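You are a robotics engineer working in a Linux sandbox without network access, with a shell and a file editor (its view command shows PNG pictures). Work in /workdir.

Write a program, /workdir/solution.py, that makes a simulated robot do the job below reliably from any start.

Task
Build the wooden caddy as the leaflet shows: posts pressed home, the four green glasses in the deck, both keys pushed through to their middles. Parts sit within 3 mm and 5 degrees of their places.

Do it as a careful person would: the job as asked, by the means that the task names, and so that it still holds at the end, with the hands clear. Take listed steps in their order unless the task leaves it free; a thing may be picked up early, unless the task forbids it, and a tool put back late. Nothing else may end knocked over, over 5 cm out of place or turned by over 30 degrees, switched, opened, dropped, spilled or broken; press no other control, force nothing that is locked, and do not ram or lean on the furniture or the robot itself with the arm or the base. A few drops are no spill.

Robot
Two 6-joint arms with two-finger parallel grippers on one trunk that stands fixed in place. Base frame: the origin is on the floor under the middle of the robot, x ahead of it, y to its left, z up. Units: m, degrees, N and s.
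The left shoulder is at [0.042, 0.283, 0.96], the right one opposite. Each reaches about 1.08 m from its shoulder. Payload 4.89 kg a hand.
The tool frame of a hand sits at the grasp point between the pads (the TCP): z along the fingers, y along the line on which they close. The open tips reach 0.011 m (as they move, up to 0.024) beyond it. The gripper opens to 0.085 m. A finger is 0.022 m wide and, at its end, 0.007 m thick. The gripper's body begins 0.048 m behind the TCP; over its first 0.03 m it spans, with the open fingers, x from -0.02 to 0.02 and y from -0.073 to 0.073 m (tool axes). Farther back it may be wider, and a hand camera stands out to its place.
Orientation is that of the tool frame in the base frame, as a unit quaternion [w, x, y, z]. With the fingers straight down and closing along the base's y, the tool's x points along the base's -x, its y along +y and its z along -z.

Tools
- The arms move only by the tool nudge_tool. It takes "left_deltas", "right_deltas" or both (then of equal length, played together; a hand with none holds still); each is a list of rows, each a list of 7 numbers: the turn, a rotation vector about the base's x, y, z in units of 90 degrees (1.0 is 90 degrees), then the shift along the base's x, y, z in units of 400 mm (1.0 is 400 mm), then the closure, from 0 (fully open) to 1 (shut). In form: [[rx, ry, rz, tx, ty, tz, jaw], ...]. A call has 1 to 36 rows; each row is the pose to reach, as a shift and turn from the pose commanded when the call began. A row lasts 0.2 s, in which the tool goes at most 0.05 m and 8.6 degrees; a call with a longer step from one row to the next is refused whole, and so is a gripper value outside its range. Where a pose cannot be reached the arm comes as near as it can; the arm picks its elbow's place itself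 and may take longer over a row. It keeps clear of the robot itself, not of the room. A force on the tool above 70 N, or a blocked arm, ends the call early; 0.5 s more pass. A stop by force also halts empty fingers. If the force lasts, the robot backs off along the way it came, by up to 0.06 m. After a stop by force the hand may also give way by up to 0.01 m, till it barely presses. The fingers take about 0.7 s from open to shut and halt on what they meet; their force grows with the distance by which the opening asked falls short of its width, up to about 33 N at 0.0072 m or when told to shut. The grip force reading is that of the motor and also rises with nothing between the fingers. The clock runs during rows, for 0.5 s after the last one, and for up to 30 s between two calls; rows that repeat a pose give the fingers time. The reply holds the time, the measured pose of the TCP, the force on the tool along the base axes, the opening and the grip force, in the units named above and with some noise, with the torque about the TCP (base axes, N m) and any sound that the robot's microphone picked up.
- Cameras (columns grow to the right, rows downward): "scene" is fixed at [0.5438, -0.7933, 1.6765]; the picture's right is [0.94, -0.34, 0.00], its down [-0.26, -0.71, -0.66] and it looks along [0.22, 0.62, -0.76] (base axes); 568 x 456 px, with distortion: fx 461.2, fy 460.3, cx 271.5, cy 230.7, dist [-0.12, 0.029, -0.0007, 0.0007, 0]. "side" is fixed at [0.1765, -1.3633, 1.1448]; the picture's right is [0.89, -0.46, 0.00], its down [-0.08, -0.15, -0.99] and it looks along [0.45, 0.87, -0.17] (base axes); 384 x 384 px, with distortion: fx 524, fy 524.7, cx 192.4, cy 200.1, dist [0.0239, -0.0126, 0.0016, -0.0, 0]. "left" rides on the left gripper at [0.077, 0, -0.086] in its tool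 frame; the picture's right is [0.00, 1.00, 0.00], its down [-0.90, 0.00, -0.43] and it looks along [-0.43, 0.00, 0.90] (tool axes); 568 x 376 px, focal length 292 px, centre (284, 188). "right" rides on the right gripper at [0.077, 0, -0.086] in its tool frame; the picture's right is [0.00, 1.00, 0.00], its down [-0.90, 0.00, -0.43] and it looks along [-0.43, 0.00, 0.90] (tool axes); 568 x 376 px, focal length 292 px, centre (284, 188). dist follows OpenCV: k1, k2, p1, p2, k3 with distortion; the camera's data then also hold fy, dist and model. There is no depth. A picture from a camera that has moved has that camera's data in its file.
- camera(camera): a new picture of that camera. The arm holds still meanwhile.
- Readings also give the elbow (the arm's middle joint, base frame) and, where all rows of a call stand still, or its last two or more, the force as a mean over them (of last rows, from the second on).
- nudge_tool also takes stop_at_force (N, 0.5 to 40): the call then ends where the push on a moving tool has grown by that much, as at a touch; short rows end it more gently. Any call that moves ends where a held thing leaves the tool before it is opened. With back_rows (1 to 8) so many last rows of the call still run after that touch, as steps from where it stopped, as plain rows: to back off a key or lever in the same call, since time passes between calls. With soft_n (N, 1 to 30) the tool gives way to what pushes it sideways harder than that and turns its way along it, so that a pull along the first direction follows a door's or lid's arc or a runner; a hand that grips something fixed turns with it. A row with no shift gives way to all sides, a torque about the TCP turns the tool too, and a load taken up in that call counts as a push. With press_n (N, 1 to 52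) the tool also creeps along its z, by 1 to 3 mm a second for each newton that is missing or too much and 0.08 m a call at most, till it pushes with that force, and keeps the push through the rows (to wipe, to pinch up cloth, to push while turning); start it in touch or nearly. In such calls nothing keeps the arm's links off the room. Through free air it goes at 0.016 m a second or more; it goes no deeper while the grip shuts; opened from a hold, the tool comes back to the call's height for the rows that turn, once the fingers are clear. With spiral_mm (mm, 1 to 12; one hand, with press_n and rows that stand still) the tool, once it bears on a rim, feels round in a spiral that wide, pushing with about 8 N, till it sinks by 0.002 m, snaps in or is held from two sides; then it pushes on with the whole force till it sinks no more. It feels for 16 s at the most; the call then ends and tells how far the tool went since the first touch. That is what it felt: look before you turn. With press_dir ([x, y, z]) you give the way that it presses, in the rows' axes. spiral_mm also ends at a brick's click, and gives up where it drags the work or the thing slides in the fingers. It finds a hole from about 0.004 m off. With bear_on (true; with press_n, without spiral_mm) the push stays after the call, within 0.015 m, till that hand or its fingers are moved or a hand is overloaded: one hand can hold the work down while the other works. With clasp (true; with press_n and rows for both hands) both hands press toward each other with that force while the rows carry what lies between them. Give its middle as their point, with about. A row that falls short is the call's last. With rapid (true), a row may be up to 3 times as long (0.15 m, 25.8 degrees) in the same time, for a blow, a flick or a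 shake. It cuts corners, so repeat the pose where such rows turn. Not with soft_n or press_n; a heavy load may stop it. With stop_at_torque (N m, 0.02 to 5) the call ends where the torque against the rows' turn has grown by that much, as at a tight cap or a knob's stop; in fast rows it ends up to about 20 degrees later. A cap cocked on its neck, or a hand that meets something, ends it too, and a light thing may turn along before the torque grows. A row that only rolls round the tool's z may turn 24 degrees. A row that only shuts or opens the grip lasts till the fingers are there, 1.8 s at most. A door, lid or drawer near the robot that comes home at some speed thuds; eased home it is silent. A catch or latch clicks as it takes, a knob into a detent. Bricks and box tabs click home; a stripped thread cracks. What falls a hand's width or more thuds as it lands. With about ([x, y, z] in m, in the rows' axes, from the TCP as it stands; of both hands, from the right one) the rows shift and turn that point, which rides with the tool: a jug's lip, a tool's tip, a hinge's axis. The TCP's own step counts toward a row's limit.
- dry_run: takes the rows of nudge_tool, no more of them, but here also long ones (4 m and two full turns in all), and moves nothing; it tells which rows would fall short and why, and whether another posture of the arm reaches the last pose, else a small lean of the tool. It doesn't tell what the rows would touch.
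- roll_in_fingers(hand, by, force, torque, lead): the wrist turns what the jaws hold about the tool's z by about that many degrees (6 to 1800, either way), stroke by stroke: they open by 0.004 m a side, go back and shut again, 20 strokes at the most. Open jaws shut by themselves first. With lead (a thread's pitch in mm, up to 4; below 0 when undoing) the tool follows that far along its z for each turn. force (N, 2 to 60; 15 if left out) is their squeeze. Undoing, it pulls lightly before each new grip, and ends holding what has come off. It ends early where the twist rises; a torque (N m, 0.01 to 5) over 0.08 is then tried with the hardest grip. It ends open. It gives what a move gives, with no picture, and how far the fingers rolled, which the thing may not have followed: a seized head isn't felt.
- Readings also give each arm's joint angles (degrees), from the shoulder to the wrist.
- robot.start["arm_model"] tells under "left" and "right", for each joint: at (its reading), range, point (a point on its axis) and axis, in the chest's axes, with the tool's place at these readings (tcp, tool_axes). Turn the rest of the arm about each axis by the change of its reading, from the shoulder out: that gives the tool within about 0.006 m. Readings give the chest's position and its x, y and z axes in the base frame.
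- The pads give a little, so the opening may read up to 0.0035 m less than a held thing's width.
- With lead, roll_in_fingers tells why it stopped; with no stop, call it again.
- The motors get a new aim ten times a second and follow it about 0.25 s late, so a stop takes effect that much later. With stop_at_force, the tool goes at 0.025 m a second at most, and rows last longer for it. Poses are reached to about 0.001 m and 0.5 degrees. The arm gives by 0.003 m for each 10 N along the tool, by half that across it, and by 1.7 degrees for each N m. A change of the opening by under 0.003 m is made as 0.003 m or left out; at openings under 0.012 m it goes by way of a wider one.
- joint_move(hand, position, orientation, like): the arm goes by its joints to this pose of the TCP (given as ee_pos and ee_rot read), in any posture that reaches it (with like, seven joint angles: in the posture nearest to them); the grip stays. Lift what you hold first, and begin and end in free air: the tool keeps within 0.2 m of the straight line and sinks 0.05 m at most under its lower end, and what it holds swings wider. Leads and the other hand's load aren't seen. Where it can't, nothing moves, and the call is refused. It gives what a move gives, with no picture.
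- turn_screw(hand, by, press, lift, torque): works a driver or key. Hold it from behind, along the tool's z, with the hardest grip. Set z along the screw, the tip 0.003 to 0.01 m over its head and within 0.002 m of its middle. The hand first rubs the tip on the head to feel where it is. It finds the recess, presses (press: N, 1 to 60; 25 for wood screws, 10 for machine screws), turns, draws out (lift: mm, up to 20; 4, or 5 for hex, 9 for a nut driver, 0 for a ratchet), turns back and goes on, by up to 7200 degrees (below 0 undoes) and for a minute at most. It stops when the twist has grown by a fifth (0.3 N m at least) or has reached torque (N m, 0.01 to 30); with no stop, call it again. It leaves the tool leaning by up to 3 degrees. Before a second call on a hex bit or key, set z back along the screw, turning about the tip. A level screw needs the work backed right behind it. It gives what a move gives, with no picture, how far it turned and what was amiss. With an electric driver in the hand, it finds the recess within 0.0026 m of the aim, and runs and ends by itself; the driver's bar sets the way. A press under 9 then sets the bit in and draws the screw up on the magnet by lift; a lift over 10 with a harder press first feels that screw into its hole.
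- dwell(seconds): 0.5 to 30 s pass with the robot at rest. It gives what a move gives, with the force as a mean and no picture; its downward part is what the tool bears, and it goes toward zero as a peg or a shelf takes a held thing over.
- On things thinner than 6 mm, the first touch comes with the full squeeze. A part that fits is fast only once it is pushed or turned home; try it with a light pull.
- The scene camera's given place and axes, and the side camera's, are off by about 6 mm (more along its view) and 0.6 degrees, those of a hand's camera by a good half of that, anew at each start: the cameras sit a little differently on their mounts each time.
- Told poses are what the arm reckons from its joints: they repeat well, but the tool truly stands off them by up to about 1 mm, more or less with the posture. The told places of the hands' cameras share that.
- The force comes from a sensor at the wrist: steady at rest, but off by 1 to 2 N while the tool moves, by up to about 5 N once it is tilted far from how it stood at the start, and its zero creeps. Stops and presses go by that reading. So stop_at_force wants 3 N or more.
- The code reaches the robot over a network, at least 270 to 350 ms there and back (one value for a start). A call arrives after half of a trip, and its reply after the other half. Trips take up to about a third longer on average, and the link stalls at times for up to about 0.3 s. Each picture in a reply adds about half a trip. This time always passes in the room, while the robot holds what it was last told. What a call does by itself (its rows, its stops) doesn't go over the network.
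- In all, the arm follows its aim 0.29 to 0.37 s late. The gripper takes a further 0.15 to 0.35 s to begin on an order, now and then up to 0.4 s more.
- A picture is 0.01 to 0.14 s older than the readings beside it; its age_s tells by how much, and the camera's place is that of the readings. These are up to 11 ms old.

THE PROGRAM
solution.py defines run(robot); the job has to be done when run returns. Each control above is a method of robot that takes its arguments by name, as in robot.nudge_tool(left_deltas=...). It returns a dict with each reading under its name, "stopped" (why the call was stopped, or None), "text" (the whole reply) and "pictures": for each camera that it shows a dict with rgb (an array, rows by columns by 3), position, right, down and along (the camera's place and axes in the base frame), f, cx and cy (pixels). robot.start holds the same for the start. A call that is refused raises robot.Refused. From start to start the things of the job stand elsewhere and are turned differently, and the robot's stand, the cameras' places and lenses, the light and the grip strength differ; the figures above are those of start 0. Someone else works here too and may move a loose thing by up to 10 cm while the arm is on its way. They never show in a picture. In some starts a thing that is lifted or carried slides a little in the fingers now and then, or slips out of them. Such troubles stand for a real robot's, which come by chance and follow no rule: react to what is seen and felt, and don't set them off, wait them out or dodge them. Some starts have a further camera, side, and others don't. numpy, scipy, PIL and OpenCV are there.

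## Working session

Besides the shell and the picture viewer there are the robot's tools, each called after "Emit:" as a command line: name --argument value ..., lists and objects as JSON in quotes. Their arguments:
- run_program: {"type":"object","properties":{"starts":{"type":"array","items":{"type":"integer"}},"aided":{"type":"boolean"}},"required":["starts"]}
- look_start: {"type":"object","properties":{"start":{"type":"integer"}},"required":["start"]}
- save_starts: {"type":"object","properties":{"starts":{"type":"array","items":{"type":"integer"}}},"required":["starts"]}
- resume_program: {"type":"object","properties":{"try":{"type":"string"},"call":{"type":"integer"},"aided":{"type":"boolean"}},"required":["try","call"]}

Start 0 reads:
t: 0.0
left_ee_pos: [0.5136, 0.2241, 1.0175]
left_ee_rot: [0.0, 0.0, 1.0, 0.0]
left_ft_force: [0.0, 0.0, 0.0]
left_wrist_torque: [0.0, 0.0, 0.0]
left_finger_gap: 0.0852
left_gripper_force: 0.1
left_joint angles: [7.6, 0.6, 0.0, 108.1, 108.6, 90.0, 7.6]
left_elbow: [0.063, 0.4129, 1.3851]
right_ee_pos: [0.4934, -0.2668, 1.1031]
right_ee_rot: [0.0, 0.002, 1.0, 0.001]
right_ft_force: [0.0, 0.0, 0.0]
right_wrist_torque: [0.0, 0.0, 0.0]
right_finger_gap: 0.0852
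right_gripper_force: 0.1
right_joint angles: [2.5, -6.9, 0.0, 102.3, 95.4, 89.9, 2.6]
right_elbow: [0.0091, -0.4151, 1.382]
chest position: [-0.0001, -0.0, 0.96]
chest axes: [[1.0, -0.0002, 0.0], [0.0002, 1.0, 0.0], [0.0, 0.0, 1.0]]
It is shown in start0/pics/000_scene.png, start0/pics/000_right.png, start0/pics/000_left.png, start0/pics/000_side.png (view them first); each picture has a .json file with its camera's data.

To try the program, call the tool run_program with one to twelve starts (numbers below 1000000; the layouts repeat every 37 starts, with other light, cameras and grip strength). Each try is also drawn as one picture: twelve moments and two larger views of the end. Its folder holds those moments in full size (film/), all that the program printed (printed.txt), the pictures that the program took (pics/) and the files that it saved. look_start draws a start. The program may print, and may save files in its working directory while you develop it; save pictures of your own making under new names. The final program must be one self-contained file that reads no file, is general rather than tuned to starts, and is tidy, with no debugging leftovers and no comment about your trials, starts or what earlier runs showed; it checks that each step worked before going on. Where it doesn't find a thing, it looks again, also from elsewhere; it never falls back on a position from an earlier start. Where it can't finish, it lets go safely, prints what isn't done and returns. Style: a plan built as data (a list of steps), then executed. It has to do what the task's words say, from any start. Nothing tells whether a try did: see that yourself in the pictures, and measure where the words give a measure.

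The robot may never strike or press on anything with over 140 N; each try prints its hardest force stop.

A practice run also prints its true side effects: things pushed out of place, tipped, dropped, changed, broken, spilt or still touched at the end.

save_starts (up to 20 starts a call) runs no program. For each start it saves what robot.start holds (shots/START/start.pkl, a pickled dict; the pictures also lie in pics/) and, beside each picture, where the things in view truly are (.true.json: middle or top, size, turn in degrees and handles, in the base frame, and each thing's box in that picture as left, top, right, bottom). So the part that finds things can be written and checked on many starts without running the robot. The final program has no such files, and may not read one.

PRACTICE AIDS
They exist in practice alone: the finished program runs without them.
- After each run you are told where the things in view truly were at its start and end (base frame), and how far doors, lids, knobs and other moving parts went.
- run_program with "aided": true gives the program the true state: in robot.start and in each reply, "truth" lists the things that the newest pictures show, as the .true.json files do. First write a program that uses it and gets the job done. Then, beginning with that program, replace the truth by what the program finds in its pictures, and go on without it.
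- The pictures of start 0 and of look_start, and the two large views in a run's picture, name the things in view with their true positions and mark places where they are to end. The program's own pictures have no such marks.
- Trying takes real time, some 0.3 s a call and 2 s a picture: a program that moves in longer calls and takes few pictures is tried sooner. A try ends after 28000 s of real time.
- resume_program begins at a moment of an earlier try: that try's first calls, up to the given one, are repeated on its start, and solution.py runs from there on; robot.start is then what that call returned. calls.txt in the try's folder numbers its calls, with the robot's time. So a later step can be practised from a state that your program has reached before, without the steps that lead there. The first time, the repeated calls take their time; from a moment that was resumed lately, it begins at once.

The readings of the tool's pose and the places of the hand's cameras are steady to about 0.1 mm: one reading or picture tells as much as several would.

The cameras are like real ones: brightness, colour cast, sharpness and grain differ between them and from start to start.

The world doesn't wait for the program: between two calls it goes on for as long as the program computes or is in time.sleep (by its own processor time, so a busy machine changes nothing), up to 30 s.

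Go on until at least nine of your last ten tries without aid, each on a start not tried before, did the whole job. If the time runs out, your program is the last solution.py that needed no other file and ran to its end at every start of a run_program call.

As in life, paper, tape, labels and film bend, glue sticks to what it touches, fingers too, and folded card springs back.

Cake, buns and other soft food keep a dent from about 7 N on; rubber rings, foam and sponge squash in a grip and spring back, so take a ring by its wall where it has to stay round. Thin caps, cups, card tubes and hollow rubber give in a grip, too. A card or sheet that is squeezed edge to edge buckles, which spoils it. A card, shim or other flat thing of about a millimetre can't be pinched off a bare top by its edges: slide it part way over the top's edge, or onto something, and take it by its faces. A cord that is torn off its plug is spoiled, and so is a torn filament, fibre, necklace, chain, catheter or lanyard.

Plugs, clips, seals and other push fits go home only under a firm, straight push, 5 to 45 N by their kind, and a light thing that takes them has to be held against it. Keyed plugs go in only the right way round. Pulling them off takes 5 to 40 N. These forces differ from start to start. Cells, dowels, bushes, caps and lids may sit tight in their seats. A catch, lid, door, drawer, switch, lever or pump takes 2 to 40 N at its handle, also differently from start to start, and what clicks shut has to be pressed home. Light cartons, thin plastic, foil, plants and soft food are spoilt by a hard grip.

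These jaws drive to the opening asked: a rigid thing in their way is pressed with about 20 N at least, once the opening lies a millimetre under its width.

```bash
cd /workdir; ls -laR . | head -50; cat start0/pics/*.json; nproc; free -g; python3 -V; pip list 2>/dev/null
```

```text
.:
total 16
drwxr-xr-x  4 agent agent 4096 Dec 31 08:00 .
drwxr-xr-x 22 root  root  4096 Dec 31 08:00 ..
drwxr-xr-x  2 agent agent 4096 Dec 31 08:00 pics
drwxr-xr-x  3 agent agent 4096 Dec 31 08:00 start0

./pics:
total 8
drwxr-xr-x 2 agent agent 4096 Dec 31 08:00 .
drwxr-xr-x 4 agent agent 4096 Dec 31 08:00 ..

./start0:
total 12
drwxr-xr-x 3 agent agent 4096 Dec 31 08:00 .
drwxr-xr-x 4 agent agent 4096 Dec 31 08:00 ..
drwxr-xr-x 2 agent agent 4096 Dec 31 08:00 pics

./start0/pics:
total 1176
drwxr-xr-x 2 agent agent   4096 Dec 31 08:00 .
drwxr-xr-x 3 agent agent   4096 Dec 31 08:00 ..
-rw-r--r-- 1 agent agent    195 Jan  1  1970 000_left.json
-rw-r--r-- 1 agent agent 278594 Jan  1  1970 000_left.png
-rw-r--r-- 1 agent agent    195 Jan  1  1970 000_right.json
-rw-r--r-- 1 agent agent 300100 Jan  1  1970 000_right.png
-rw-r--r-- 1 agent agent    274 Jan  1  1970 000_scene.json
-rw-r--r-- 1 agent agent 390272 Jan  1  1970 000_scene.png
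-rw-r--r-- 1 agent agent    274 Jan  1  1970 000_side.json
-rw-r--r-- 1 agent agent 198251 Jan  1  1970 000_side.png
{"position": [0.4369, 0.2243, 1.1042], "right": [-0.0012, 1.0, 0.0007], "down": [0.9031, 0.0009, 0.4294], "along": [0.4294, 0.0012, -0.9031], "f": 292.3, "cx": 284.0, "cy": 188.0, "age_s": 0.097}{"position": [0.4162, -0.2679, 1.189], "right": [0.0017, 1.0, 0.0027], "down": [0.9025, -0.0027, 0.4305], "along": [0.4305, 0.0016, -0.9025], "f": 292.3, "cx": 284.0, "cy": 188.0, "age_s": 0.117}{"position": [0.5438, -0.7933, 1.6765], "right": [0.9412, -0.3379, 0.0], "down": [-0.2553, -0.7111, -0.655], "along": [0.2214, 0.6165, -0.7556], "f": 461.2, "cx": 271.5, "cy": 230.7, "fy": 460.3, "dist": [-0.12, 0.029, -0.0007, 0.0007, 0], "model": "radial", "age_s": 0.124}{"position": [0.1765, -1.3633, 1.1448], "right": [0.8878, -0.4603, 0.0], "down": [-0.0783, -0.151, -0.9854], "along": [0.4536, 0.8748, -0.1701], "f": 524.0, "cx": 192.4, "cy": 200.1, "fy": 524.7, "dist": [0.0239, -0.0126, 0.0016, -0.0, 0], "model": "radial", "age_s": 0.117}2
               total        used        free      shared  buff/cache   available
Mem:               3           0           3           0           0           3
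Swap:              0           0           0
Python 3.13.15
```

View /workdir/start0/pics/000_scene.png

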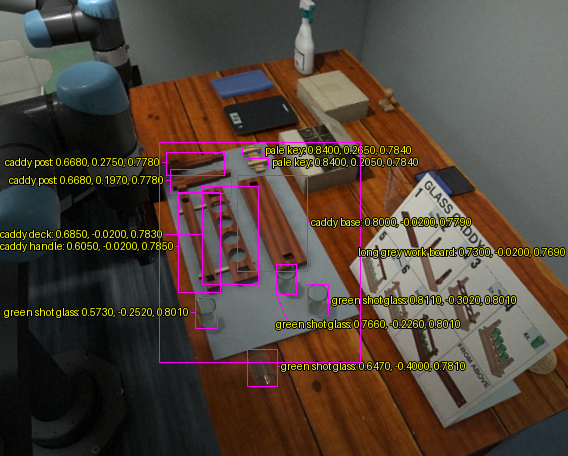

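View /workdir/start0/pics/000_right.png

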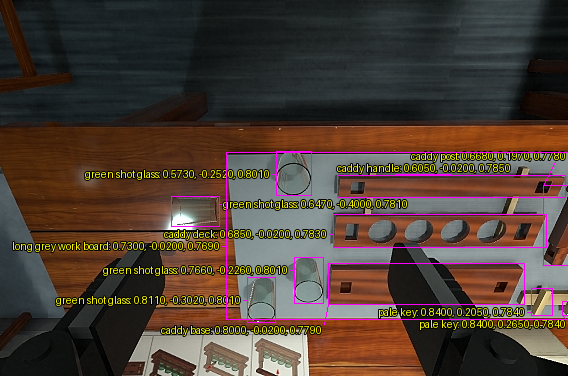

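View /workdir/start0/pics/000_left.png

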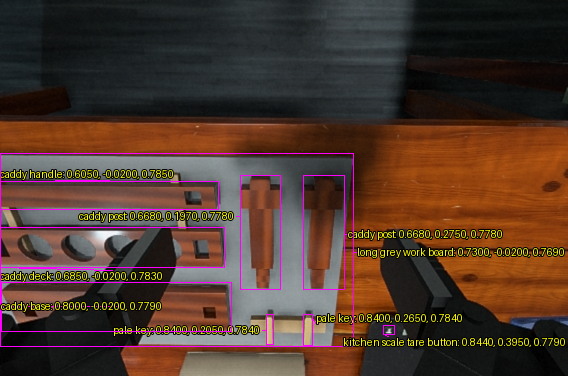

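View /workdir/start0/pics/000_side.png

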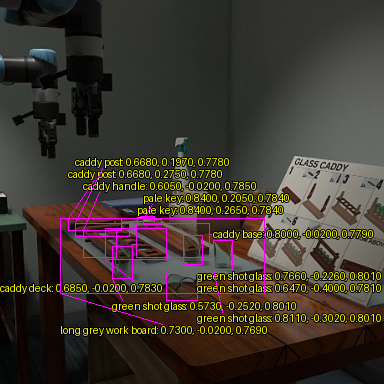

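Emit:
save_starts --starts '[0,1,2,3,4,5,6,7,8,9,10,11,12,13,14,15,16,17,18,19]'

```text
shots/0: start.pkl, pics/000_scene.true.json, pics/000_right.true.json, pics/000_left.true.json, pics/000_side.true.json
shots/1: start.pkl, pics/000_scene.true.json, pics/000_right.true.json, pics/000_left.true.json, pics/000_side.true.json
shots/2: start.pkl, pics/000_scene.true.json, pics/000_right.true.json, pics/000_left.true.json, pics/000_side.true.json
shots/3: start.pkl, pics/000_scene.true.json, pics/000_right.true.json, pics/000_left.true.json, pics/000_side.true.json
shots/4: start.pkl, pics/000_scene.true.json, pics/000_right.true.json, pics/000_left.true.json, pics/000_side.true.json
shots/5: start.pkl, pics/000_scene.true.json, pics/000_right.true.json, pics/000_left.true.json, pics/000_side.true.json
shots/6: start.pkl, pics/000_scene.true.json, pics/000_right.true.json, pics/000_left.true.json, pics/000_side.true.json
shots/7: start.pkl, pics/000_scene.true.json, pics/000_right.true.json, pics/000_left.true.json, pics/000_side.true.json
shots/8: start.pkl, pics/000_scene.true.json, pics/000_right.true.json, pics/000_left.true.json, pics/000_side.true.json
shots/9: start.pkl, pics/000_scene.true.json, pics/000_right.true.json, pics/000_left.true.json, pics/000_side.true.json
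shots/10: start.pkl, pics/000_scene.true.json, pics/000_right.true.json, pics/000_left.true.json, pics/000_side.true.json
shots/11: start.pkl, pics/000_scene.true.json, pics/000_right.true.json, pics/000_left.true.json, pics/000_side.true.json
shots/12: start.pkl, pics/000_scene.true.json, pics/000_right.true.json, pics/000_left.true.json, pics/000_side.true.json
shots/13: start.pkl, pics/000_scene.true.json, pics/000_right.true.json, pics/000_left.true.json, pics/000_side.true.json
shots/14: start.pkl, pics/000_scene.true.json, pics/000_right.true.json, pics/000_left.true.json, pics/000_side.true.json
shots/15: start.pkl, pics/000_scene.true.json, pics/000_right.true.json, pics/000_left.true.json, pics/000_side.true.json
shots/16: start.pkl, pics/000_scene.true.json, pics/000_right.true.json, pics/000_left.true.json, pics/000_side.true.json
shots/17: start.pkl, pics/000_scene.true.json, pics/000_right.true.json, pics/000_left.true.json, pics/000_side.true.json
shots/18: start.pkl, pics/000_scene.true.json, pics/000_right.true.json, pics/000_left.true.json, pics/000_side.true.json
shots/19: start.pkl, pics/000_scene.true.json, pics/000_right.true.json, pics/000_left.true.json, pics/000_side.true.json
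```

```bash
cd /workdir; ls -R shots | head -40; cat shots/0/pics/*scene*.true.json; python3 -c "
import cv2,scipy,numpy,PIL;print(cv2.__version__,scipy.__version__,numpy.__version__,PIL.__version__)"; python3 -c "import matplotlib"; python3 -c "import torch"; python3 -c "import sklearn"; which gcc cc
```

```text
shots:
0
1
10
11
12
13
14
15
16
17
18
19
2
3
4
5
6
7
8
9

shots/0:
pics
start.pkl

shots/0/pics:
000_left.json
000_left.png
000_left.true.json
000_right.json
000_right.png
000_right.true.json
000_scene.json
000_scene.png
000_scene.true.json
000_side.json
000_side.png
000_side.true.json

{"time_s": 0.0, "things": [{"name": "pale key", "centre": [0.84, 0.265, 0.784], "size": [0.01, 0.06, 0.01], "yaw": -90.0, "tilt": 0, "foot_top_z": [0.779, 0.789], "box": [242, 147, 261, 155]}, {"name": "pale key", "centre": [0.84, 0.205, 0.784], "size": [0.01, 0.06, 0.01], "yaw": -90.0, "tilt": 0, "foot_top_z": [0.779, 0.789], "box": [247, 158, 268, 167]}, {"name": "caddy deck", "centre": [0.685, -0.02, 0.783], "size": [0.326, 0.058, 0.008], "yaw": -90.0, "tilt": 0, "foot_top_z": [0.779, 0.787], "box": [202, 186, 258, 284]}, {"name": "caddy handle", "centre": [0.605, -0.02, 0.785], "size": [0.326, 0.03, 0.012], "yaw": -90.0, "tilt": 0, "foot_top_z": [0.779, 0.791], "box": [178, 192, 220, 292]}, {"name": "green shot glass", "centre": [0.766, -0.226, 0.801], "size": [0.046, 0.046, 0.064], "yaw": 72.0, "tilt": 0, "foot_top_z": [0.769, 0.833], "box": [276, 264, 296, 294]}, {"name": "green shot glass", "centre": [0.573, -0.252, 0.801], "size": [0.046, 0.046, 0.064], "yaw": 132.0, "tilt": 0, "foot_top_z": [0.769, 0.833], "box": [195, 297, 217, 328]}, {"name": "green shot glass", "centre": [0.647, -0.4, 0.781], "size": [0.046, 0.046, 0.064], "yaw": 175.0, "tilt": 86, "foot_top_z": [0.746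, 0.815], "box": [247, 349, 277, 386]}, {"name": "green shot glass", "centre": [0.811, -0.302, 0.801], "size": [0.046, 0.046, 0.064], "yaw": 16.0, "tilt": 0, "foot_top_z": [0.769, 0.833], "box": [307, 284, 328, 315]}, {"name": "caddy post", "centre": [0.668, 0.275, 0.778], "size": [0.018, 0.048, 0.172], "yaw": 1.0, "tilt": 90, "foot_top_z": [0.769, 0.787], "box": [166, 152, 224, 175]}, {"name": "caddy post", "centre": [0.668, 0.197, 0.778], "size": [0.018, 0.048, 0.172], "yaw": 1.0, "tilt": 90, "foot_top_z": [0.769, 0.787], "box": [170, 169, 231, 193]}, {"name": "long grey work board", "centre": [0.73, -0.02, 0.769], "size": [0.66, 0.34, 0.019], "yaw": -90.0, "tilt": 0, "foot_top_z": [0.76, 0.779], "box": [159, 142, 360, 362]}, {"name": "kitchen scale tare button", "centre": [0.844, 0.395, 0.779], "handles": [[0.844, 0.395, 0.781]], "moves": "slides", "axis": [0.0, 0.0, -1.0], "now": -0.0, "shut_open": [0.0, 0.002]}, {"name": "caddy base", "centre": [0.8, -0.02, 0.779], "size": [0.326, 0.08, 0.02], "yaw": -90.0, "tilt": 0, "foot_top_z": [0.769, 0.789], "box": [237, 175, 307, 271]}]}4.12.0 1.16.1 2.3.5 12.3.0Traceback (most recent call last):
  File "<string>", line 1, in <module>
    import matplotlib
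ModuleNotFoundError: No module named 'matplotlib'
Traceback (most recent call last):
  File "<string>", line 1, in <module>
    import torch
ModuleNotFoundError: No module named 'torch'
Traceback (most recent call last):
  File "<string>", line 1, in <module>
    import sklearn
ModuleNotFoundError: No module named 'sklearn'
which: no gcc in (/usr/local/sbin:/usr/local/bin:/usr/sbin:/usr/bin:/sbin:/bin)
which: no cc in (/usr/local/sbin:/usr/local/bin:/usr/sbin:/usr/bin:/sbin:/bin)
```

Emit:
save_starts --starts '[20,21,22,23,24,25,26,27,28,29,30,31,32,33,34,35,36,37,38,39]'

```text
shots/20: start.pkl, pics/000_scene.true.json, pics/000_right.true.json, pics/000_left.true.json, pics/000_side.true.json
shots/21: start.pkl, pics/000_scene.true.json, pics/000_right.true.json, pics/000_left.true.json, pics/000_side.true.json
shots/22: start.pkl, pics/000_scene.true.json, pics/000_right.true.json, pics/000_left.true.json, pics/000_side.true.json
shots/23: start.pkl, pics/000_scene.true.json, pics/000_right.true.json, pics/000_left.true.json, pics/000_side.true.json
shots/24: start.pkl, pics/000_scene.true.json, pics/000_right.true.json, pics/000_left.true.json, pics/000_side.true.json
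shots/25: start.pkl, pics/000_scene.true.json, pics/000_right.true.json, pics/000_left.true.json, pics/000_side.true.json
shots/26: start.pkl, pics/000_scene.true.json, pics/000_right.true.json, pics/000_left.true.json, pics/000_side.true.json
shots/27: start.pkl, pics/000_scene.true.json, pics/000_right.true.json, pics/000_left.true.json, pics/000_side.true.json
shots/28: start.pkl, pics/000_scene.true.json, pics/000_right.true.json, pics/000_left.true.json, pics/000_side.true.json
shots/29: start.pkl, pics/000_scene.true.json, pics/000_right.true.json, pics/000_left.true.json, pics/000_side.true.json
shots/30: start.pkl, pics/000_scene.true.json, pics/000_right.true.json, pics/000_left.true.json, pics/000_side.true.json
shots/31: start.pkl, pics/000_scene.true.json, pics/000_right.true.json, pics/000_left.true.json, pics/000_side.true.json
shots/32: start.pkl, pics/000_scene.true.json, pics/000_right.true.json, pics/000_left.true.json, pics/000_side.true.json
shots/33: start.pkl, pics/000_scene.true.json, pics/000_right.true.json, pics/000_left.true.json, pics/000_side.true.json
shots/34: start.pkl, pics/000_scene.true.json, pics/000_right.true.json, pics/000_left.true.json, pics/000_side.true.json
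shots/35: start.pkl, pics/000_scene.true.json, pics/000_right.true.json, pics/000_left.true.json, pics/000_side.true.json
shots/36: start.pkl, pics/000_scene.true.json, pics/000_right.true.json, pics/000_left.true.json, pics/000_side.true.json
shots/37: start.pkl, pics/000_scene.true.json, pics/000_right.true.json, pics/000_left.true.json, pics/000_side.true.json
shots/38: start.pkl, pics/000_scene.true.json, pics/000_right.true.json, pics/000_left.true.json, pics/000_side.true.json
shots/39: start.pkl, pics/000_scene.true.json, pics/000_right.true.json, pics/000_left.true.json, pics/000_side.true.json
```

```bash
cd /workdir; mkdir -p dev v; cat > dev/a.py <<'E'
import pickle,json,glob,numpy as np,cv2
s=pickle.load(open('shots/0/start.pkl','rb'))
for k,v in s.items():
    if k=='pictures':
        for c,p in v.items(): print(c,{a:(b if a!='rgb' else b.shape) for a,b in p.items()})
    else: print(k,':',v)
for g in range(0,40,12):
    ims=[]
    for i in range(g,g+12):
        if i<40:
            im=cv2.imread(f'shots/{i}/pics/000_scene.png'); im=cv2.resize(im,(568,456)); cv2.putText(im,str(i),(10,30),0,1,(0,255,255),2)
        else: im=np.zeros((456,568,3),np.uint8)
        ims.append(im)
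    cv2.imwrite(f'v/scenes{g}.jpg',np.vstack([np.hstack(ims[r*3:r*3+3]) for r in range(4)]))
E
python3 dev/a.py
```

```text
stopped : None
text : t: 0.0
left_ee_pos: [0.5136, 0.2241, 1.0175]
left_ee_rot: [0.0, 0.0, 1.0, 0.0]
left_ft_force: [0.0, 0.0, 0.0]
left_wrist_torque: [0.0, 0.0, 0.0]
left_finger_gap: 0.0852
left_gripper_force: 0.1
left_joint angles: [7.6, 0.6, 0.0, 108.1, 108.6, 90.0, 7.6]
left_elbow: [0.063, 0.4129, 1.3851]
right_ee_pos: [0.4934, -0.2668, 1.1031]
right_ee_rot: [0.0, 0.002, 1.0, 0.001]
right_ft_force: [0.0, 0.0, 0.0]
right_wrist_torque: [0.0, 0.0, 0.0]
right_finger_gap: 0.0852
right_gripper_force: 0.1
right_joint angles: [2.5, -6.9, 0.0, 102.3, 95.4, 89.9, 2.6]
right_elbow: [0.0091, -0.4151, 1.382]
chest position: [-0.0001, -0.0, 0.96]
chest axes: [[1.0, -0.0002, 0.0], [0.0002, 1.0, 0.0], [0.0, 0.0, 1.0]]
t : 0.0
left_ee_pos : [0.5136, 0.2241, 1.0175]
left_ee_rot : [0.0, 0.0, 1.0, 0.0]
left_ft_force : [0.0, 0.0, 0.0]
left_wrist_torque : [0.0, 0.0, 0.0]
left_finger_gap : 0.0852
left_gripper_force : 0.1
left_joint angles : [7.6, 0.6, 0.0, 108.1, 108.6, 90.0, 7.6]
left_elbow : [0.063, 0.4129, 1.3851]
right_ee_pos : [0.4934, -0.2668, 1.1031]
right_ee_rot : [0.0, 0.002, 1.0, 0.001]
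right_ft_force : [0.0, 0.0, 0.0]
right_wrist_torque : [0.0, 0.0, 0.0]
right_finger_gap : 0.0852
right_gripper_force : 0.1
right_joint angles : [2.5, -6.9, 0.0, 102.3, 95.4, 89.9, 2.6]
right_elbow : [0.0091, -0.4151, 1.382]
chest position : [-0.0001, -0.0, 0.96]
chest axes : [[1.0, -0.0002, 0.0], [0.0002, 1.0, 0.0], [0.0, 0.0, 1.0]]
scene {'position': array([ 0.5438, -0.7933,  1.6765]), 'right': array([ 0.9412, -0.3379,  0.    ]), 'down': array([-0.2553, -0.7111, -0.655 ]), 'along': array([ 0.2214,  0.6165, -0.7556]), 'f': 461.2, 'cx': 271.5, 'cy': 230.7, 'fy': 460.3, 'dist': array([-0.12  ,  0.029 , -0.0007,  0.0007,  0.    ]), 'model': 'radial', 'age_s': 0.124, 'rgb': (456, 568, 3)}
right {'position': array([ 0.4162, -0.2679,  1.189 ]), 'right': array([0.0017, 1.    , 0.0027]), 'down': array([ 0.9025, -0.0027,  0.4305]), 'along': array([ 0.4305,  0.0016, -0.9025]), 'f': 292.3, 'cx': 284.0, 'cy': 188.0, 'age_s': 0.117, 'rgb': (376, 568, 3)}
left {'position': array([0.4369, 0.2243, 1.1042]), 'right': array([-1.2e-03,  1.0e+00,  7.0e-04]), 'down': array([9.031e-01, 9.000e-04, 4.294e-01]), 'along': array([ 0.4294,  0.0012, -0.9031]), 'f': 292.3, 'cx': 284.0, 'cy': 188.0, 'age_s': 0.097, 'rgb': (376, 568, 3)}
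side {'position': array([ 0.1765, -1.3633,  1.1448]), 'right': array([ 0.8878, -0.4603,  0.    ]), 'down': array([-0.0783, -0.151 , -0.9854]), 'along': array([ 0.4536,  0.8748, -0.1701]), 'f': 524.0, 'cx': 192.4, 'cy': 200.1, 'fy': 524.7, 'dist': array([ 0.0239, -0.0126,  0.0016, -0.    ,  0.    ]), 'model': 'radial', 'age_s': 0.117, 'rgb': (384, 384, 3)}
arm_model : {'left': {'at': [7.6, 0.56, 0.0, 108.09, 108.62, 89.99, 7.59], 'range': [[-170.0, 170.0], [-95.0, 112.0], [0.0, 0.0], [2.0, 164.0], [-66.0, 273.0], [-170.0, 170.0], [-175.0, 175.0]], 'point': [[0.06, 0.42, 0.0], [0.0418, 0.2832, 0.0], [0.0418, 0.2832, 0.0], [0.0632, 0.4125, 0.425], [0.4313, 0.3634, 0.2996], [0.4145, 0.2375, 0.2996], [0.5136, 0.2243, 0.1996]], 'axis': [[0.0, 0.0, -1.0], [0.1322, 0.9912, 0.0], [0.0, 0.0, 0.0], [0.1322, 0.9912, 0.0], [-0.1322, -0.9912, 0.0], [0.9912, -0.1322, -0.0005], [0.0005, 0.0001, 1.0]], 'slides': [False, False, False, False, False, False, False], 'tcp': [0.5135, 0.2243, 0.0575], 'tool_axes': [[-1.0, 0.0001, 0.0005], [0.0001, 1.0, -0.0001], [-0.0005, -0.0001, -1.0]]}, 'right': {'at': [2.46, -6.89, 0.0, 102.26, 95.42, 89.9, 2.61], 'range': [[-170.0, 170.0], [-95.0, 112.0], [0.0, 0.0], [2.0, 164.0], [-66.0, 273.0], [-170.0, 170.0], [-175.0, 175.0]], 'point': [[0.06, -0.42, 0.0], [0.0541, -0.2821, 0.0], [0.0541, -0.2821, 0.0], [0.0087, -0.4152, 0.4219], [0.3987, -0.3984, 0.3853], [0.3932, -0.2716, 0.3853], [0.4932, -0.2671, 0.2853]], 'axis': [[0.0, 0.0, 1.0], [-0.0429, 0.9991, 0.0], [0.0, 0.0, 0.0], [-0.0429, 0.9991, 0.0], [0.0429, -0.9991, 0.0], [-0.9991, -0.0429, -0.0009], [0.0008, 0.0018, -1.0]], 'slides': [False, False, False, False, False, False, False], 'tcp': [0.4933, -0.2668, 0.1433], 'tool_axes': [[-1.0, 0.0026, -0.0008], [0.0026, 1.0, 0.0018], [0.0008, 0.0018, -1.0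]]}}
```

View /workdir/v/scenes0.jpg

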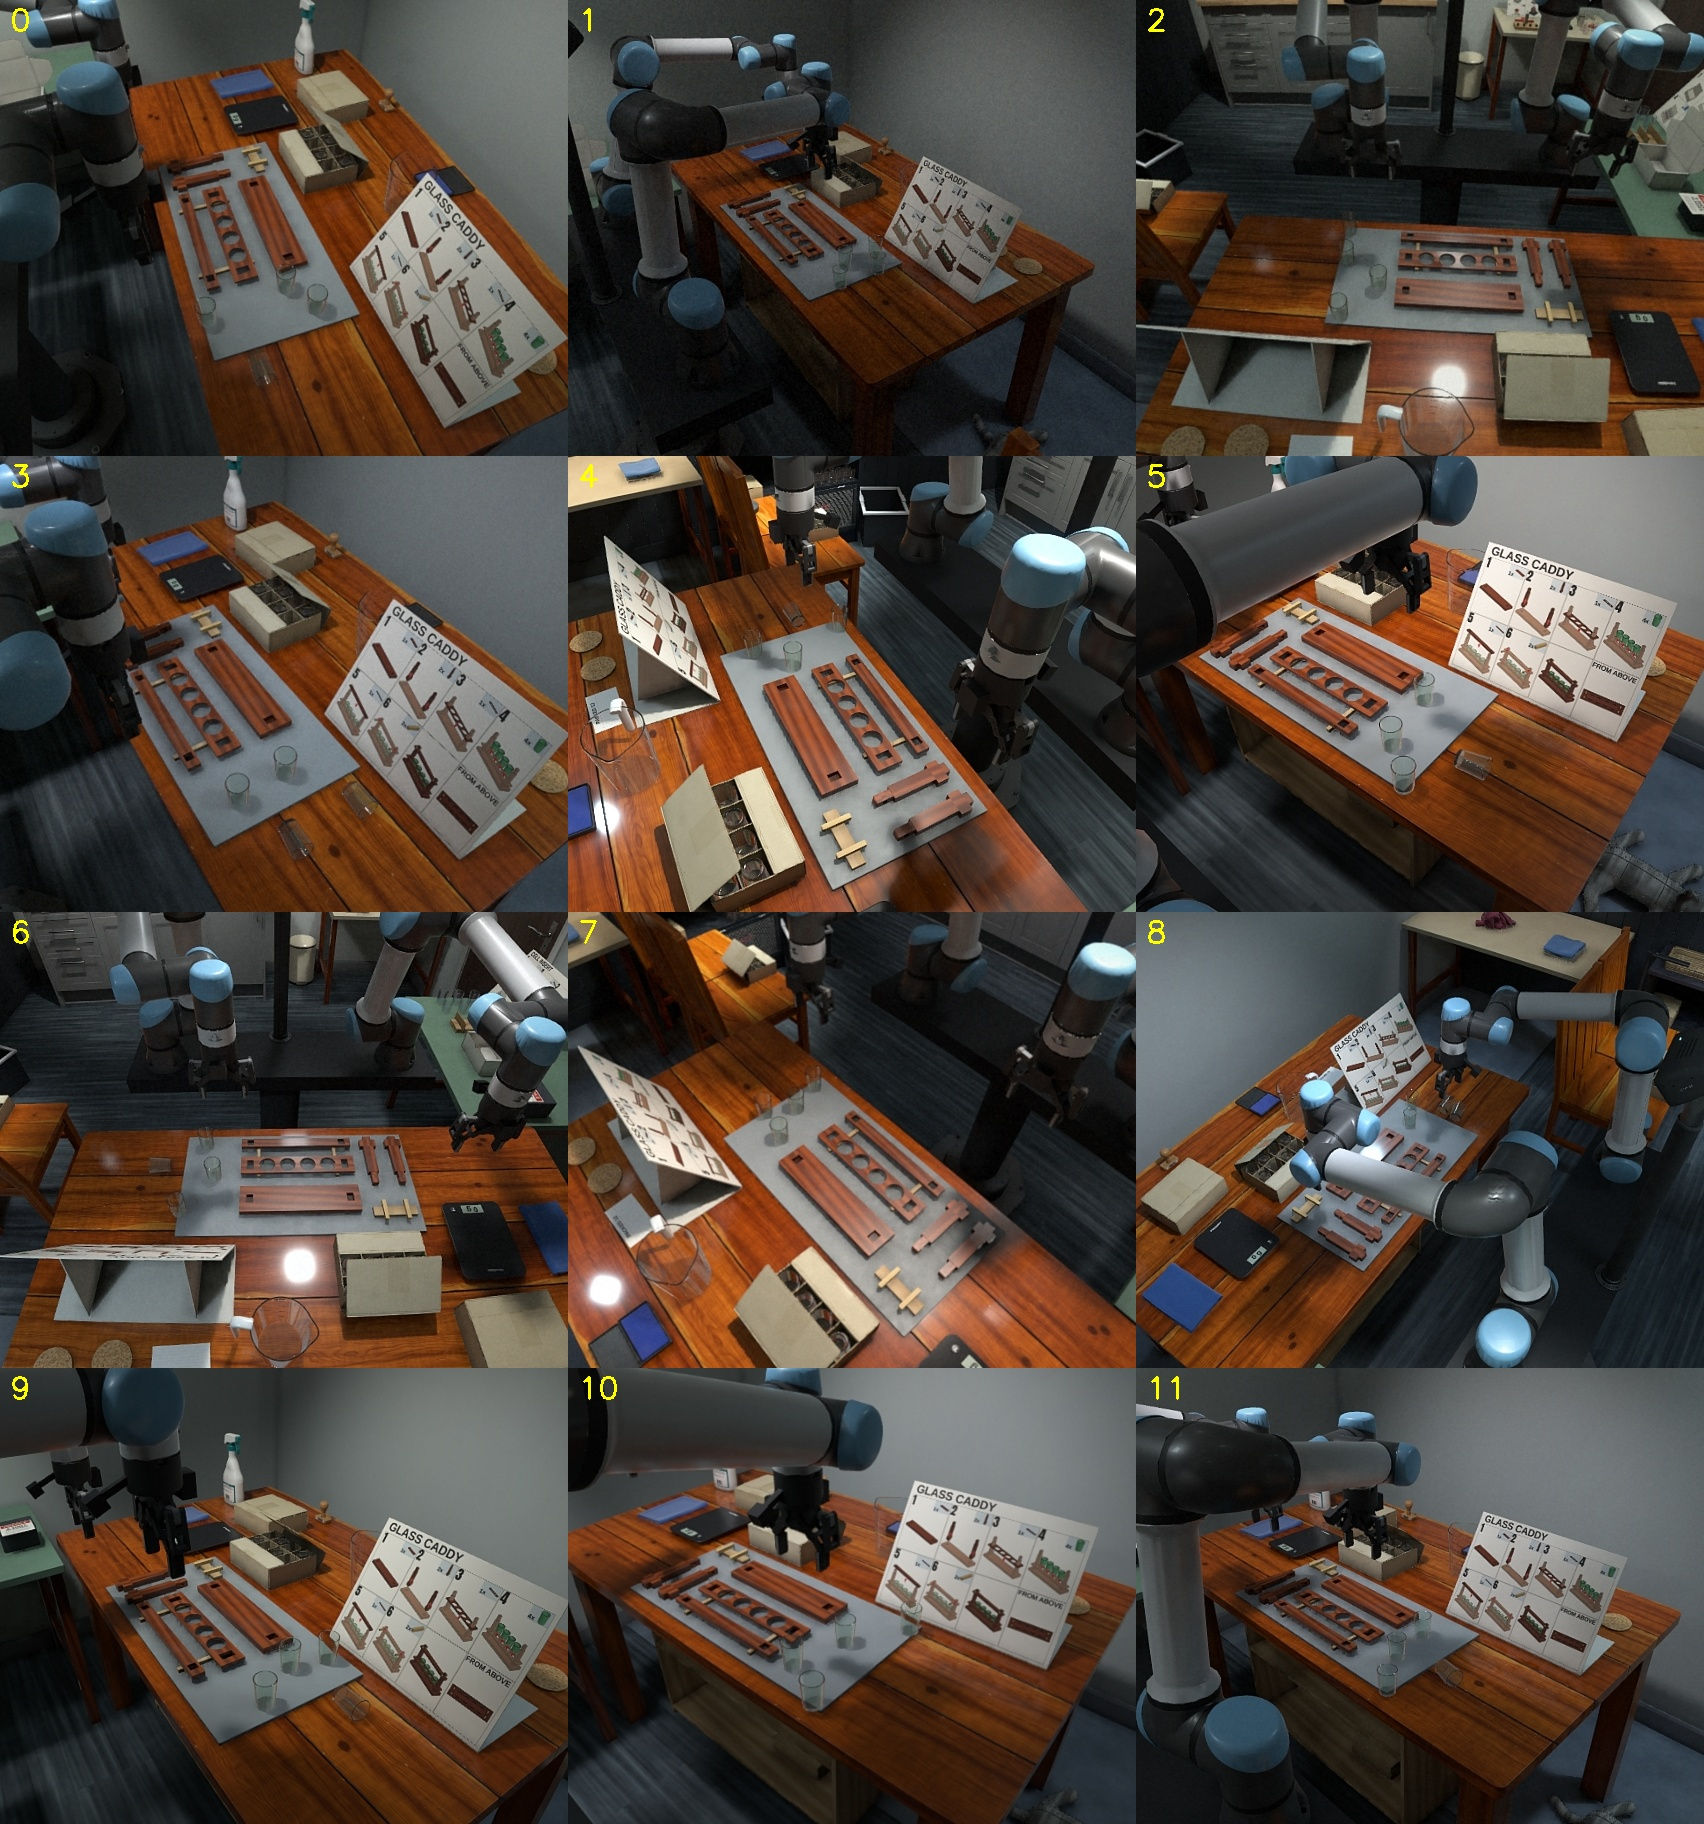

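```bash
cd /workdir; cat > dev/b.py <<'E'
import pickle,json,glob,numpy as np
def truth(i):
    T=[]
    for f in sorted(glob.glob(f'/workdir/shots/{i}/pics/*.true.json')):
        for t in json.load(open(f))['things']:
            if not any(u['name']==t['name'] and u.get('centre')==t.get('centre') for u in T): T.append(t)
    return T
if __name__=='__main__':
  sizes={}
  for i in range(40):
    T=truth(i)
    b=[t for t in T if 'board' in t['name']][0]
    a=np.radians(b['yaw']+90); R=np.array([[np.cos(a),np.sin(a)],[-np.sin(a),np.cos(a)]])
    o=f"{i} B{b['centre']} {b['yaw']:.0f} "
    for t in sorted(T,key=lambda t:t['name']):
        sizes.setdefault(t['name'],set()).add(tuple(t.get('size',[])))
        if t is b or 'yaw' not in t: continue
        p=R@(np.array(t['centre'][:2])-b['centre'][:2])*1000
        n=t['name'].split()[-1][0] if 'glass' not in t['name'] else t['name'][0].upper()
        o+=f"{n}({p[0]:.0f},{p[1]:.0f}" + (f",{(t['yaw']-b['yaw'])%360:.0f}" if n!='G' or t['tilt'] else '')+(f",t{t['tilt']}" if n=='G' and t['tilt'] else '')+") "
    print(o)
  print(sizes)
E
python3 dev/b.py
```

```text
0 B[0.73, -0.02, 0.769] -90 b(70,0,0) d(-45,0,0) h(-125,0,0) p(-62,295,91) p(-62,217,91) G(36,-206) G(-157,-232) G(-83,-380,265,t86) G(81,-282) k(110,285,0) k(110,225,0) Traceback (most recent call last):
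  File "/workdir/dev/b.py", line 12, in <module>
    b=[t for t in T if 'board' in t['name']][0]
      ~~~~~~~~~~~~~~~~~~~~~~~~~~~~~~~~~~~~~~^^^
IndexError: list index out of range
```

```bash
cd /workdir; cat > dev/b.py <<'E'
import pickle,json,glob,numpy as np
def truth(i):
    T=[]
    for f in sorted(glob.glob(f'/workdir/shots/{i}/pics/*.true.json')):
        for t in json.load(open(f))['things']:
            if not any(u['name']==t['name'] and u.get('centre')==t.get('centre') for u in T): T.append(t)
    return T
if __name__=='__main__':
  sizes={}
  for i in range(40):
    T=truth(i)
    b=[t for t in T if 'caddy base' in t['name']][0]
    a=np.radians(b['yaw']+90); R=np.array([[np.cos(a),np.sin(a)],[-np.sin(a),np.cos(a)]])
    o=f"{i} B{b['centre']} {b['yaw']:.0f} "
    for t in sorted(T,key=lambda t:t['name']):
        sizes.setdefault(t['name'],set()).add(tuple(t.get('size',[])))
        if t is b or 'yaw' not in t or 'board' in t['name']: continue
        p=R@(np.array(t['centre'][:2])-b['centre'][:2])*1000
        n=t['name'].split()[-1][0] if 'glass' not in t['name'] else t['name'][0].upper()
        o+=f"{n}({p[0]:.0f},{p[1]:.0f}" + (f",{(t['yaw']-b['yaw'])%360:.0f}" if n!='G' or t['tilt'] else '')+(f",t{t['tilt']}" if n=='G' and t['tilt'] else '')+") "
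    print(o)
  print(sizes)
E
python3 dev/b.py
```

```text
0 B[0.8, -0.02, 0.779] -90 d(-115,0,0) h(-195,0,0) p(-132,295,91) p(-132,217,91) G(-34,-206) G(-227,-232) G(-153,-380,265,t86) G(11,-282) k(40,285,0) k(40,225,0) Traceback (most recent call last):
  File "/workdir/dev/b.py", line 12, in <module>
    b=[t for t in T if 'caddy base' in t['name']][0]
      ~~~~~~~~~~~~~~~~~~~~~~~~~~~~~~~~~~~~~~~~~~~^^^
IndexError: list index out of range
```

```bash
cd /workdir; cat shots/1/pics/000_scene.true.json; echo; for i in $(seq 0 39); do echo $i $(ls shots/$i/pics | wc -l) $(cat shots/$i/pics/*.true.json | wc -c); done | tr '\n' ';'
```

```text
{"time_s": 0.0, "things": [{"name": "pale key", "centre": [0.69, 0.315, 0.784], "size": [0.01, 0.06, 0.01], "yaw": -90.0, "tilt": 0, "foot_top_z": [0.779, 0.789], "box": [216, 183, 230, 190]}, {"name": "pale key", "centre": [0.69, 0.255, 0.784], "size": [0.01, 0.06, 0.01], "yaw": -90.0, "tilt": 0, "foot_top_z": [0.779, 0.789], "box": [223, 189, 238, 197]}, {"name": "caddy deck", "centre": [0.535, 0.03, 0.783], "size": [0.326, 0.058, 0.008], "yaw": -90.0, "tilt": 0, "foot_top_z": [0.779, 0.787], "box": [194, 209, 257, 259]}, {"name": "caddy handle", "centre": [0.455, 0.03, 0.785], "size": [0.326, 0.03, 0.012], "yaw": -90.0, "tilt": 0, "foot_top_z": [0.779, 0.791], "box": [177, 215, 230, 265]}, {"name": "green shot glass", "centre": [0.655, -0.297, 0.801], "size": [0.046, 0.046, 0.064], "yaw": 131.0, "tilt": 0, "foot_top_z": [0.769, 0.833], "box": [302, 251, 318, 276]}, {"name": "green shot glass", "centre": [0.589, -0.216, 0.801], "size": [0.046, 0.046, 0.064], "yaw": -134.0, "tilt": 0, "foot_top_z": [0.769, 0.833], "box": [270, 245, 285, 269]}, {"name": "green shot glass", "centre": [0.521, -0.293, 0.801], "size": [0.046, 0.046, 0.064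], "yaw": -88.0, "tilt": 0, "foot_top_z": [0.769, 0.833], "box": [264, 264, 280, 290]}, {"name": "green shot glass", "centre": [0.7, -0.22, 0.801], "size": [0.046, 0.046, 0.064], "yaw": -90.0, "tilt": 0, "foot_top_z": [0.769, 0.833], "box": [300, 235, 315, 256]}, {"name": "caddy post", "centre": [0.518, 0.325, 0.778], "size": [0.018, 0.048, 0.172], "yaw": 9.0, "tilt": 90, "foot_top_z": [0.769, 0.787], "box": [159, 190, 203, 210]}, {"name": "caddy post", "centre": [0.518, 0.247, 0.778], "size": [0.018, 0.048, 0.172], "yaw": 9.0, "tilt": 90, "foot_top_z": [0.769, 0.787], "box": [168, 199, 212, 218]}, {"name": "table carton top flap", "centre": [0.805, 0.21, 0.828], "handles": [[0.83, 0.21, 0.828]], "moves": "turns", "axis": [0.0, -1.0, 0.0], "pivot": [0.779, 0.21, 0.828], "now": -0.0, "shut_open": [0.0, 100.0], "box": [243, 168, 284, 193]}, {"name": "table carton front wall", "centre": [0.779, 0.21, 0.795], "handles": [[0.779, 0.21, 0.824]], "moves": "turns", "axis": [0.0, -1.0, 0.0], "pivot": [0.779, 0.21, 0.762], "now": -0.0, "shut_open": [0.0, 90.0], "box": [243, 173, 272, 208]}, {"name": "table carton slotted tuck", "centre": [0.832, 0.21, 0.818], "moves": "turns", "axis": [0.0, 1.0, 0.0], "pivot": [0.832, 0.21, 0.828], "now": 0.0, "shut_open": [0.0, 80.0]}, {"name": "shot glass", "centre": [0.86, 0.287, 0.794], "size": [0.046, 0.046, 0.064], "yaw": -90.0, "tilt": 180, "foot_top_z": [0.762, 0.826]}, {"name": "table carton lid", "centre": [0.926, 0.21, 0.862], "handles": [[0.879, 0.21, 0.901]], "moves": "turns", "axis": [0.0, 1.0, 0.0], "pivot": [0.974, 0.21, 0.822], "now": 11.9, "shut_open": [0.0, 100.0], "box": [269, 151, 316, 181]}, {"name": "shot glass", "centre": [0.86, 0.236, 0.794], "size": [0.046, 0.046, 0.064], "yaw": 57.0, "tilt": 0, "foot_top_z": [0.762, 0.826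], "box": [265, 172, 278, 178]}]}
0 12 9064;1 12 11859;2 12 11735;3 12 11011;4 12 11592;5 12 11654;6 12 11691;7 12 8207;8 12 11791;9 12 8251;10 12 8965;11 12 11760;12 12 11795;13 12 11639;14 12 11725;15 12 10865;16 12 11693;17 12 11734;18 12 11559;19 12 11696;20 12 11605;21 12 11623;22 12 9045;23 12 11694;24 12 9648;25 12 8307;26 12 11693;27 12 8991;28 12 11625;29 12 7650;30 12 11830;31 12 11629;32 12 7536;33 12 11775;34 12 10194;35 12 11729;36 12 11752;37 12 11767;38 12 11827;39 12 11732;
```

```bash
cd /workdir; sed -i "s/'caddy base' in/'caddy deck' in/; s/if t is b or 'yaw' not in t or 'board' in t\['name'\]/if t is b or 'yaw' not in t or t['name']=='shot glass'/" dev/b.py; python3 dev/b.py
```

```text
0 B[0.685, -0.02, 0.783] -90 b(115,0,0) h(-80,0,0) p(-17,295,91) p(-17,217,91) G(81,-206) G(-112,-232) G(-38,-380,265,t86) G(126,-282) b(45,0,0) k(155,285,0) k(155,225,0) 
1 B[0.535, 0.03, 0.783] -90 h(-80,0,0) p(-17,295,99) p(-17,217,99) G(120,-327) G(54,-246) G(-14,-323) G(165,-250) k(155,285,0) k(155,225,0) 
2 B[0.585, 0.03, 0.783] -90 b(115,0,0) h(-80,0,0) p(-17,295,97) p(-17,217,97) G(-107,-319) G(11,-307) G(93,-208) G(190,-294) b(45,0,0) k(155,285,0) k(155,225,0) 
3 B[0.735, -0.02, 0.783] -90 b(115,0,0) h(-80,0,0) p(-17,295,88) p(-17,217,88) G(-39,-270) G(72,-263) G(6,-398,264,t86) G(157,-393,109,t86) b(45,0,0) k(155,285,0) k(155,225,0) 
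4 B[0.585, 0.08, 0.783] -90 b(115,0,0) h(-80,0,0) l(347,-394,358) p(-17,295,92) p(-17,217,92) G(-115,-295) G(56,-209) G(-20,-387,53,t86) G(130,-294) b(45,0,0) k(155,285,0) k(155,225,0) 
5 B[0.635, -0.02, 0.783] -90 b(115,0,0) h(-80,0,0) p(-17,295,91) p(-17,217,91) G(-117,-325) G(-52,-241) G(93,-211) G(1,-398,305,t86) s(245,470,0) b(45,0,0) k(155,285,0) k(155,225,0) 
6 B[0.535, 0.03, 0.783] -90 h(-80,0,0) p(-17,295,92) p(-17,217,92) G(-7,-398,268,t86) G(-89,-269) G(143,-325) G(27,-239) s(245,470,0) k(155,285,0) k(155,225,0) 
7 B[0.685, -0.02, 0.783] -90 b(115,0,0) h(-80,0,0) p(-17,295,97) p(-17,217,97) G(-82,-312) G(81,-323) G(5,-280) G(100,-227) b(45,0,0) k(155,285,0) k(155,225,0) 
8 B[0.635, 0.03, 0.783] -90 b(115,0,0) h(-80,0,0) p(-17,295,88) p(-17,217,88) G(-9,-378,275,t86) G(100,-234) G(42,-387,94,t86) G(149,-320) b(45,0,0) k(155,285,0) k(155,225,0) 
9 B[0.685, 0.08, 0.783] -90 b(115,0,0) h(-80,0,0) p(-17,295,92) p(-17,217,92) G(126,-386,93,t86) G(-3,-291) G(97,-229) G(180,-252) b(45,0,0) k(155,285,0) k(155,225,0) 
10 B[0.685, 0.03, 0.783] -90 b(115,0,0) h(-80,0,0) p(-17,295,95) p(-17,217,95) G(179,-318) G(54,-237) G(-70,-206) G(-123,-309) b(45,0,0) k(155,285,0) k(155,225,0) 
11 B[0.585, 0.03, 0.783] -90 b(115,0,0) h(-80,0,0) p(-17,295,92) p(-17,217,92) G(-119,-327) G(20,-386,70,t86) G(-13,-250) G(103,-227) b(45,0,0) k(155,285,0) k(155,225,0) 
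12 B[0.635, 0.03, 0.783] -90 b(115,0,0) h(-80,0,0) p(-17,295,96) p(-17,217,96) G(-47,-214) G(61,-215) G(143,-321) G(54,-315) b(45,0,0) k(155,285,0) k(155,225,0) 
13 B[0.585, 0.03, 0.783] -90 b(115,0,0) h(-80,0,0) l(337,-391,358) p(-17,295,87) p(-17,217,87) G(-109,-396,77,t86) G(71,-391,272,t87) G(23,-208) G(-83,-217) b(45,0,0) k(155,285,0) k(155,225,0) 
14 B[0.585, 0.03, 0.783] -90 h(-80,0,0) l(346,-401,2) p(-17,295,98) p(-17,217,98) G(-83,-281) G(22,-300) G(167,-284) G(94,-320) k(155,285,0) k(155,225,0) 
15 B[0.585, 0.08, 0.783] -90 b(115,0,0) h(-80,0,0) l(332,-398,1) p(-17,295,87) p(-17,217,87) G(-79,-218) G(127,-259) G(-4,-375,121,t86) G(207,-380,116,t86) b(45,0,0) k(155,285,0) k(155,225,0) 
16 B[0.685, 0.08, 0.783] -90 h(-80,0,0) p(-17,295,94) p(-17,217,94) G(-104,-395,80,t86) G(57,-286) G(-7,-317) G(185,-278) s(245,470,0) b(45,0,0) k(155,285,0) k(155,225,0) 
17 B[0.535, 0.08, 0.783] -90 b(115,0,0) h(-80,0,0) p(-17,295,87) p(-17,217,87) G(84,-268) G(71,-200) G(-8,-380,76,t86) G(154,-391,74,t86) b(45,0,0) k(155,285,0) k(155,225,0) 
18 B[0.585, -0.02, 0.783] -90 h(-80,0,0) p(-17,295,87) p(-17,217,87) G(-19,-397,273,t86) G(159,-388,87,t86) G(84,-285) G(165,-250) s(245,470,0) k(155,285,0) k(155,225,0) 
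19 B[0.585, 0.03, 0.783] -90 b(115,0,0) h(-80,0,0) p(-17,295,93) p(-17,217,93) G(45,-225) G(-115,-322) G(152,-389,286,t86) G(-33,-327) b(45,0,0) k(155,285,0) k(155,225,0) 
20 B[0.585, 0.03, 0.783] -90 h(-80,0,0) l(334,-391,0) p(-17,295,92) p(-17,217,92) G(-100,-246) G(-18,-390,99,t86) G(156,-329) G(17,-237) k(155,285,0) k(155,225,0) 
21 B[0.585, 0.03, 0.783] -90 b(115,0,0) h(-80,0,0) l(338,-391,1) p(-17,295,88) p(-17,217,88) G(58,-391,105,t86) G(-69,-389,90,t86) G(118,-277) G(5,-300) b(45,0,0) k(155,285,0) k(155,225,0) 
22 B[0.685, -0.02, 0.783] -90 b(115,0,0) h(-80,0,0) p(-17,295,88) p(-17,217,88) G(-121,-289) G(58,-218) G(115,-393,263,t86) G(54,-394,98,t86) b(45,0,0) k(155,285,0) k(155,225,0) 
23 B[0.685, 0.03, 0.783] -90 b(115,0,0) h(-80,0,0) p(-17,295,87) p(-17,217,87) G(-21,-254) G(83,-391,278,t87) G(184,-270) G(-26,-384,105,t87) b(45,0,0) k(155,285,0) k(155,225,0) 
24 B[0.585, -0.02, 0.783] -90 b(115,0,0) h(-80,0,0) l(346,-389,0) p(-17,295,98) p(-17,217,98) G(-88,-277) G(-15,-295) G(185,-282) G(99,-320) b(45,0,0) k(155,285,0) k(155,225,0) 
25 B[0.635, 0.08, 0.783] -90 b(115,0,0) h(-80,0,0) p(-17,295,87) p(-17,217,87) G(-19,-250) G(154,-249) G(120,-387,89,t86) G(63,-393,97,t86) b(45,0,0) k(155,285,0) k(155,225,0) 
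26 B[0.685, -0.02, 0.783] -90 b(115,0,0) h(-80,0,0) p(-17,295,92) p(-17,217,92) G(-77,-277) G(-2,-270) G(195,-249) G(102,-393,265,t86) s(245,470,0) b(45,0,0) k(155,285,0) k(155,225,0) 
27 B[0.685, 0.08, 0.783] -90 b(115,0,0) h(-80,0,0) l(349,-399,2) p(-17,295,91) p(-17,217,91) G(136,-371,288,t86) G(-102,-258) G(110,-224) G(186,-241) b(45,0,0) k(155,285,0) k(155,225,0) 
28 B[0.585, 0.03, 0.783] -90 h(-80,0,0) p(-17,295,88) p(-17,217,88) G(-53,-254) G(-153,-389,261,t86) G(198,-287) G(83,-393,82,t86) s(245,470,0) k(155,285,0) k(155,225,0) 
29 B[0.735, 0.03, 0.783] -90 h(-80,0,0) p(-17,295,88) p(-17,217,88) G(-73,-317) G(175,-389,88,t87) G(7,-243) G(17,-389,107,t86) b(45,0,0) k(155,285,0) k(155,225,0) 
30 B[0.585, -0.02, 0.783] -90 h(-80,0,0) p(-17,295,96) p(-17,217,96) G(-110,-237) G(-1,-310) G(82,-219) G(188,-269) b(45,0,0) k(155,285,0) k(155,225,0) 
31 B[0.685, 0.03, 0.783] -90 b(115,0,0) h(-80,0,0) p(-17,295,90) p(-17,217,90) G(16,-213) G(218,-382,138,t86) G(93,-231) G(189,-247) s(245,470,0) b(45,0,0) k(155,285,0) k(155,225,0) 
32 B[0.735, -0.02, 0.783] -90 h(-80,0,0) p(-17,295,96) p(-17,217,96) G(139,-321) G(14,-279) G(-75,-212) G(100,-208) b(45,0,0) k(155,285,0) k(155,225,0) 
33 B[0.535, -0.02, 0.783] -90 b(115,0,0) h(-80,0,0) p(-17,295,96) p(-17,217,96) G(-118,-250) G(105,-212) G(73,-289) G(161,-278) b(45,0,0) k(155,285,0) k(155,225,0) 
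34 B[0.635, -0.02, 0.783] -90 b(115,0,0) h(-80,0,0) p(-17,295,86) p(-17,217,86) G(24,-237) G(42,-400,287,t86) G(197,-381,214,t86) G(121,-227) b(45,0,0) k(155,285,0) k(155,225,0) 
35 B[0.535, -0.02, 0.783] -90 h(-80,0,0) p(-17,295,92) p(-17,217,92) G(-89,-217) G(-93,-381,268,t86) G(-2,-320) G(190,-290) k(155,285,0) k(155,225,0) 
36 B[0.585, 0.03, 0.783] -90 b(115,0,0) h(-80,0,0) p(-17,295,96) p(-17,217,96) G(-74,-215) G(133,-323) G(-63,-296) G(165,-250) b(45,0,0) k(155,285,0) k(155,225,0) 
37 B[0.685, -0.02, 0.783] -90 b(115,0,0) h(-80,0,0) p(-17,295,91) p(-17,217,91) G(81,-206) G(-112,-232) G(-38,-380,265,t86) G(126,-282) b(45,0,0) k(155,285,0) k(155,225,0) 
38 B[0.535, 0.03, 0.783] -90 b(115,0,0) h(-80,0,0) p(-17,295,99) p(-17,217,99) G(120,-327) G(54,-246) G(-14,-323) G(165,-250) b(45,0,0) k(155,285,0) k(155,225,0) 
39 B[0.585, 0.03, 0.783] -90 b(115,0,0) h(-80,0,0) p(-17,295,97) p(-17,217,97) G(-107,-319) G(11,-307) G(93,-208) G(190,-294) b(45,0,0) k(155,285,0) k(155,225,0) 
{'caddy base': {(0.326, 0.08, 0.02)}, 'caddy deck': {(0.326, 0.058, 0.008)}, 'caddy handle': {(0.326, 0.03, 0.012)}, 'caddy post': {(0.018, 0.048, 0.172)}, 'green shot glass': {(0.046, 0.046, 0.064)}, 'kitchen scale tare button': {()}, 'long grey work board': {(0.66, 0.34, 0.019)}, 'pale key': {(0.01, 0.06, 0.01)}, 'shot glass': {(0.046, 0.046, 0.064)}, 'table carton front wall': {()}, 'table carton lid': {()}, 'table carton slotted tuck': {()}, 'table carton top flap': {()}, 'caddy leaflet': {(0.42, 0.193, 0.265)}, 'kitchen scale': {(0.17, 0.22, 0.018)}}
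```

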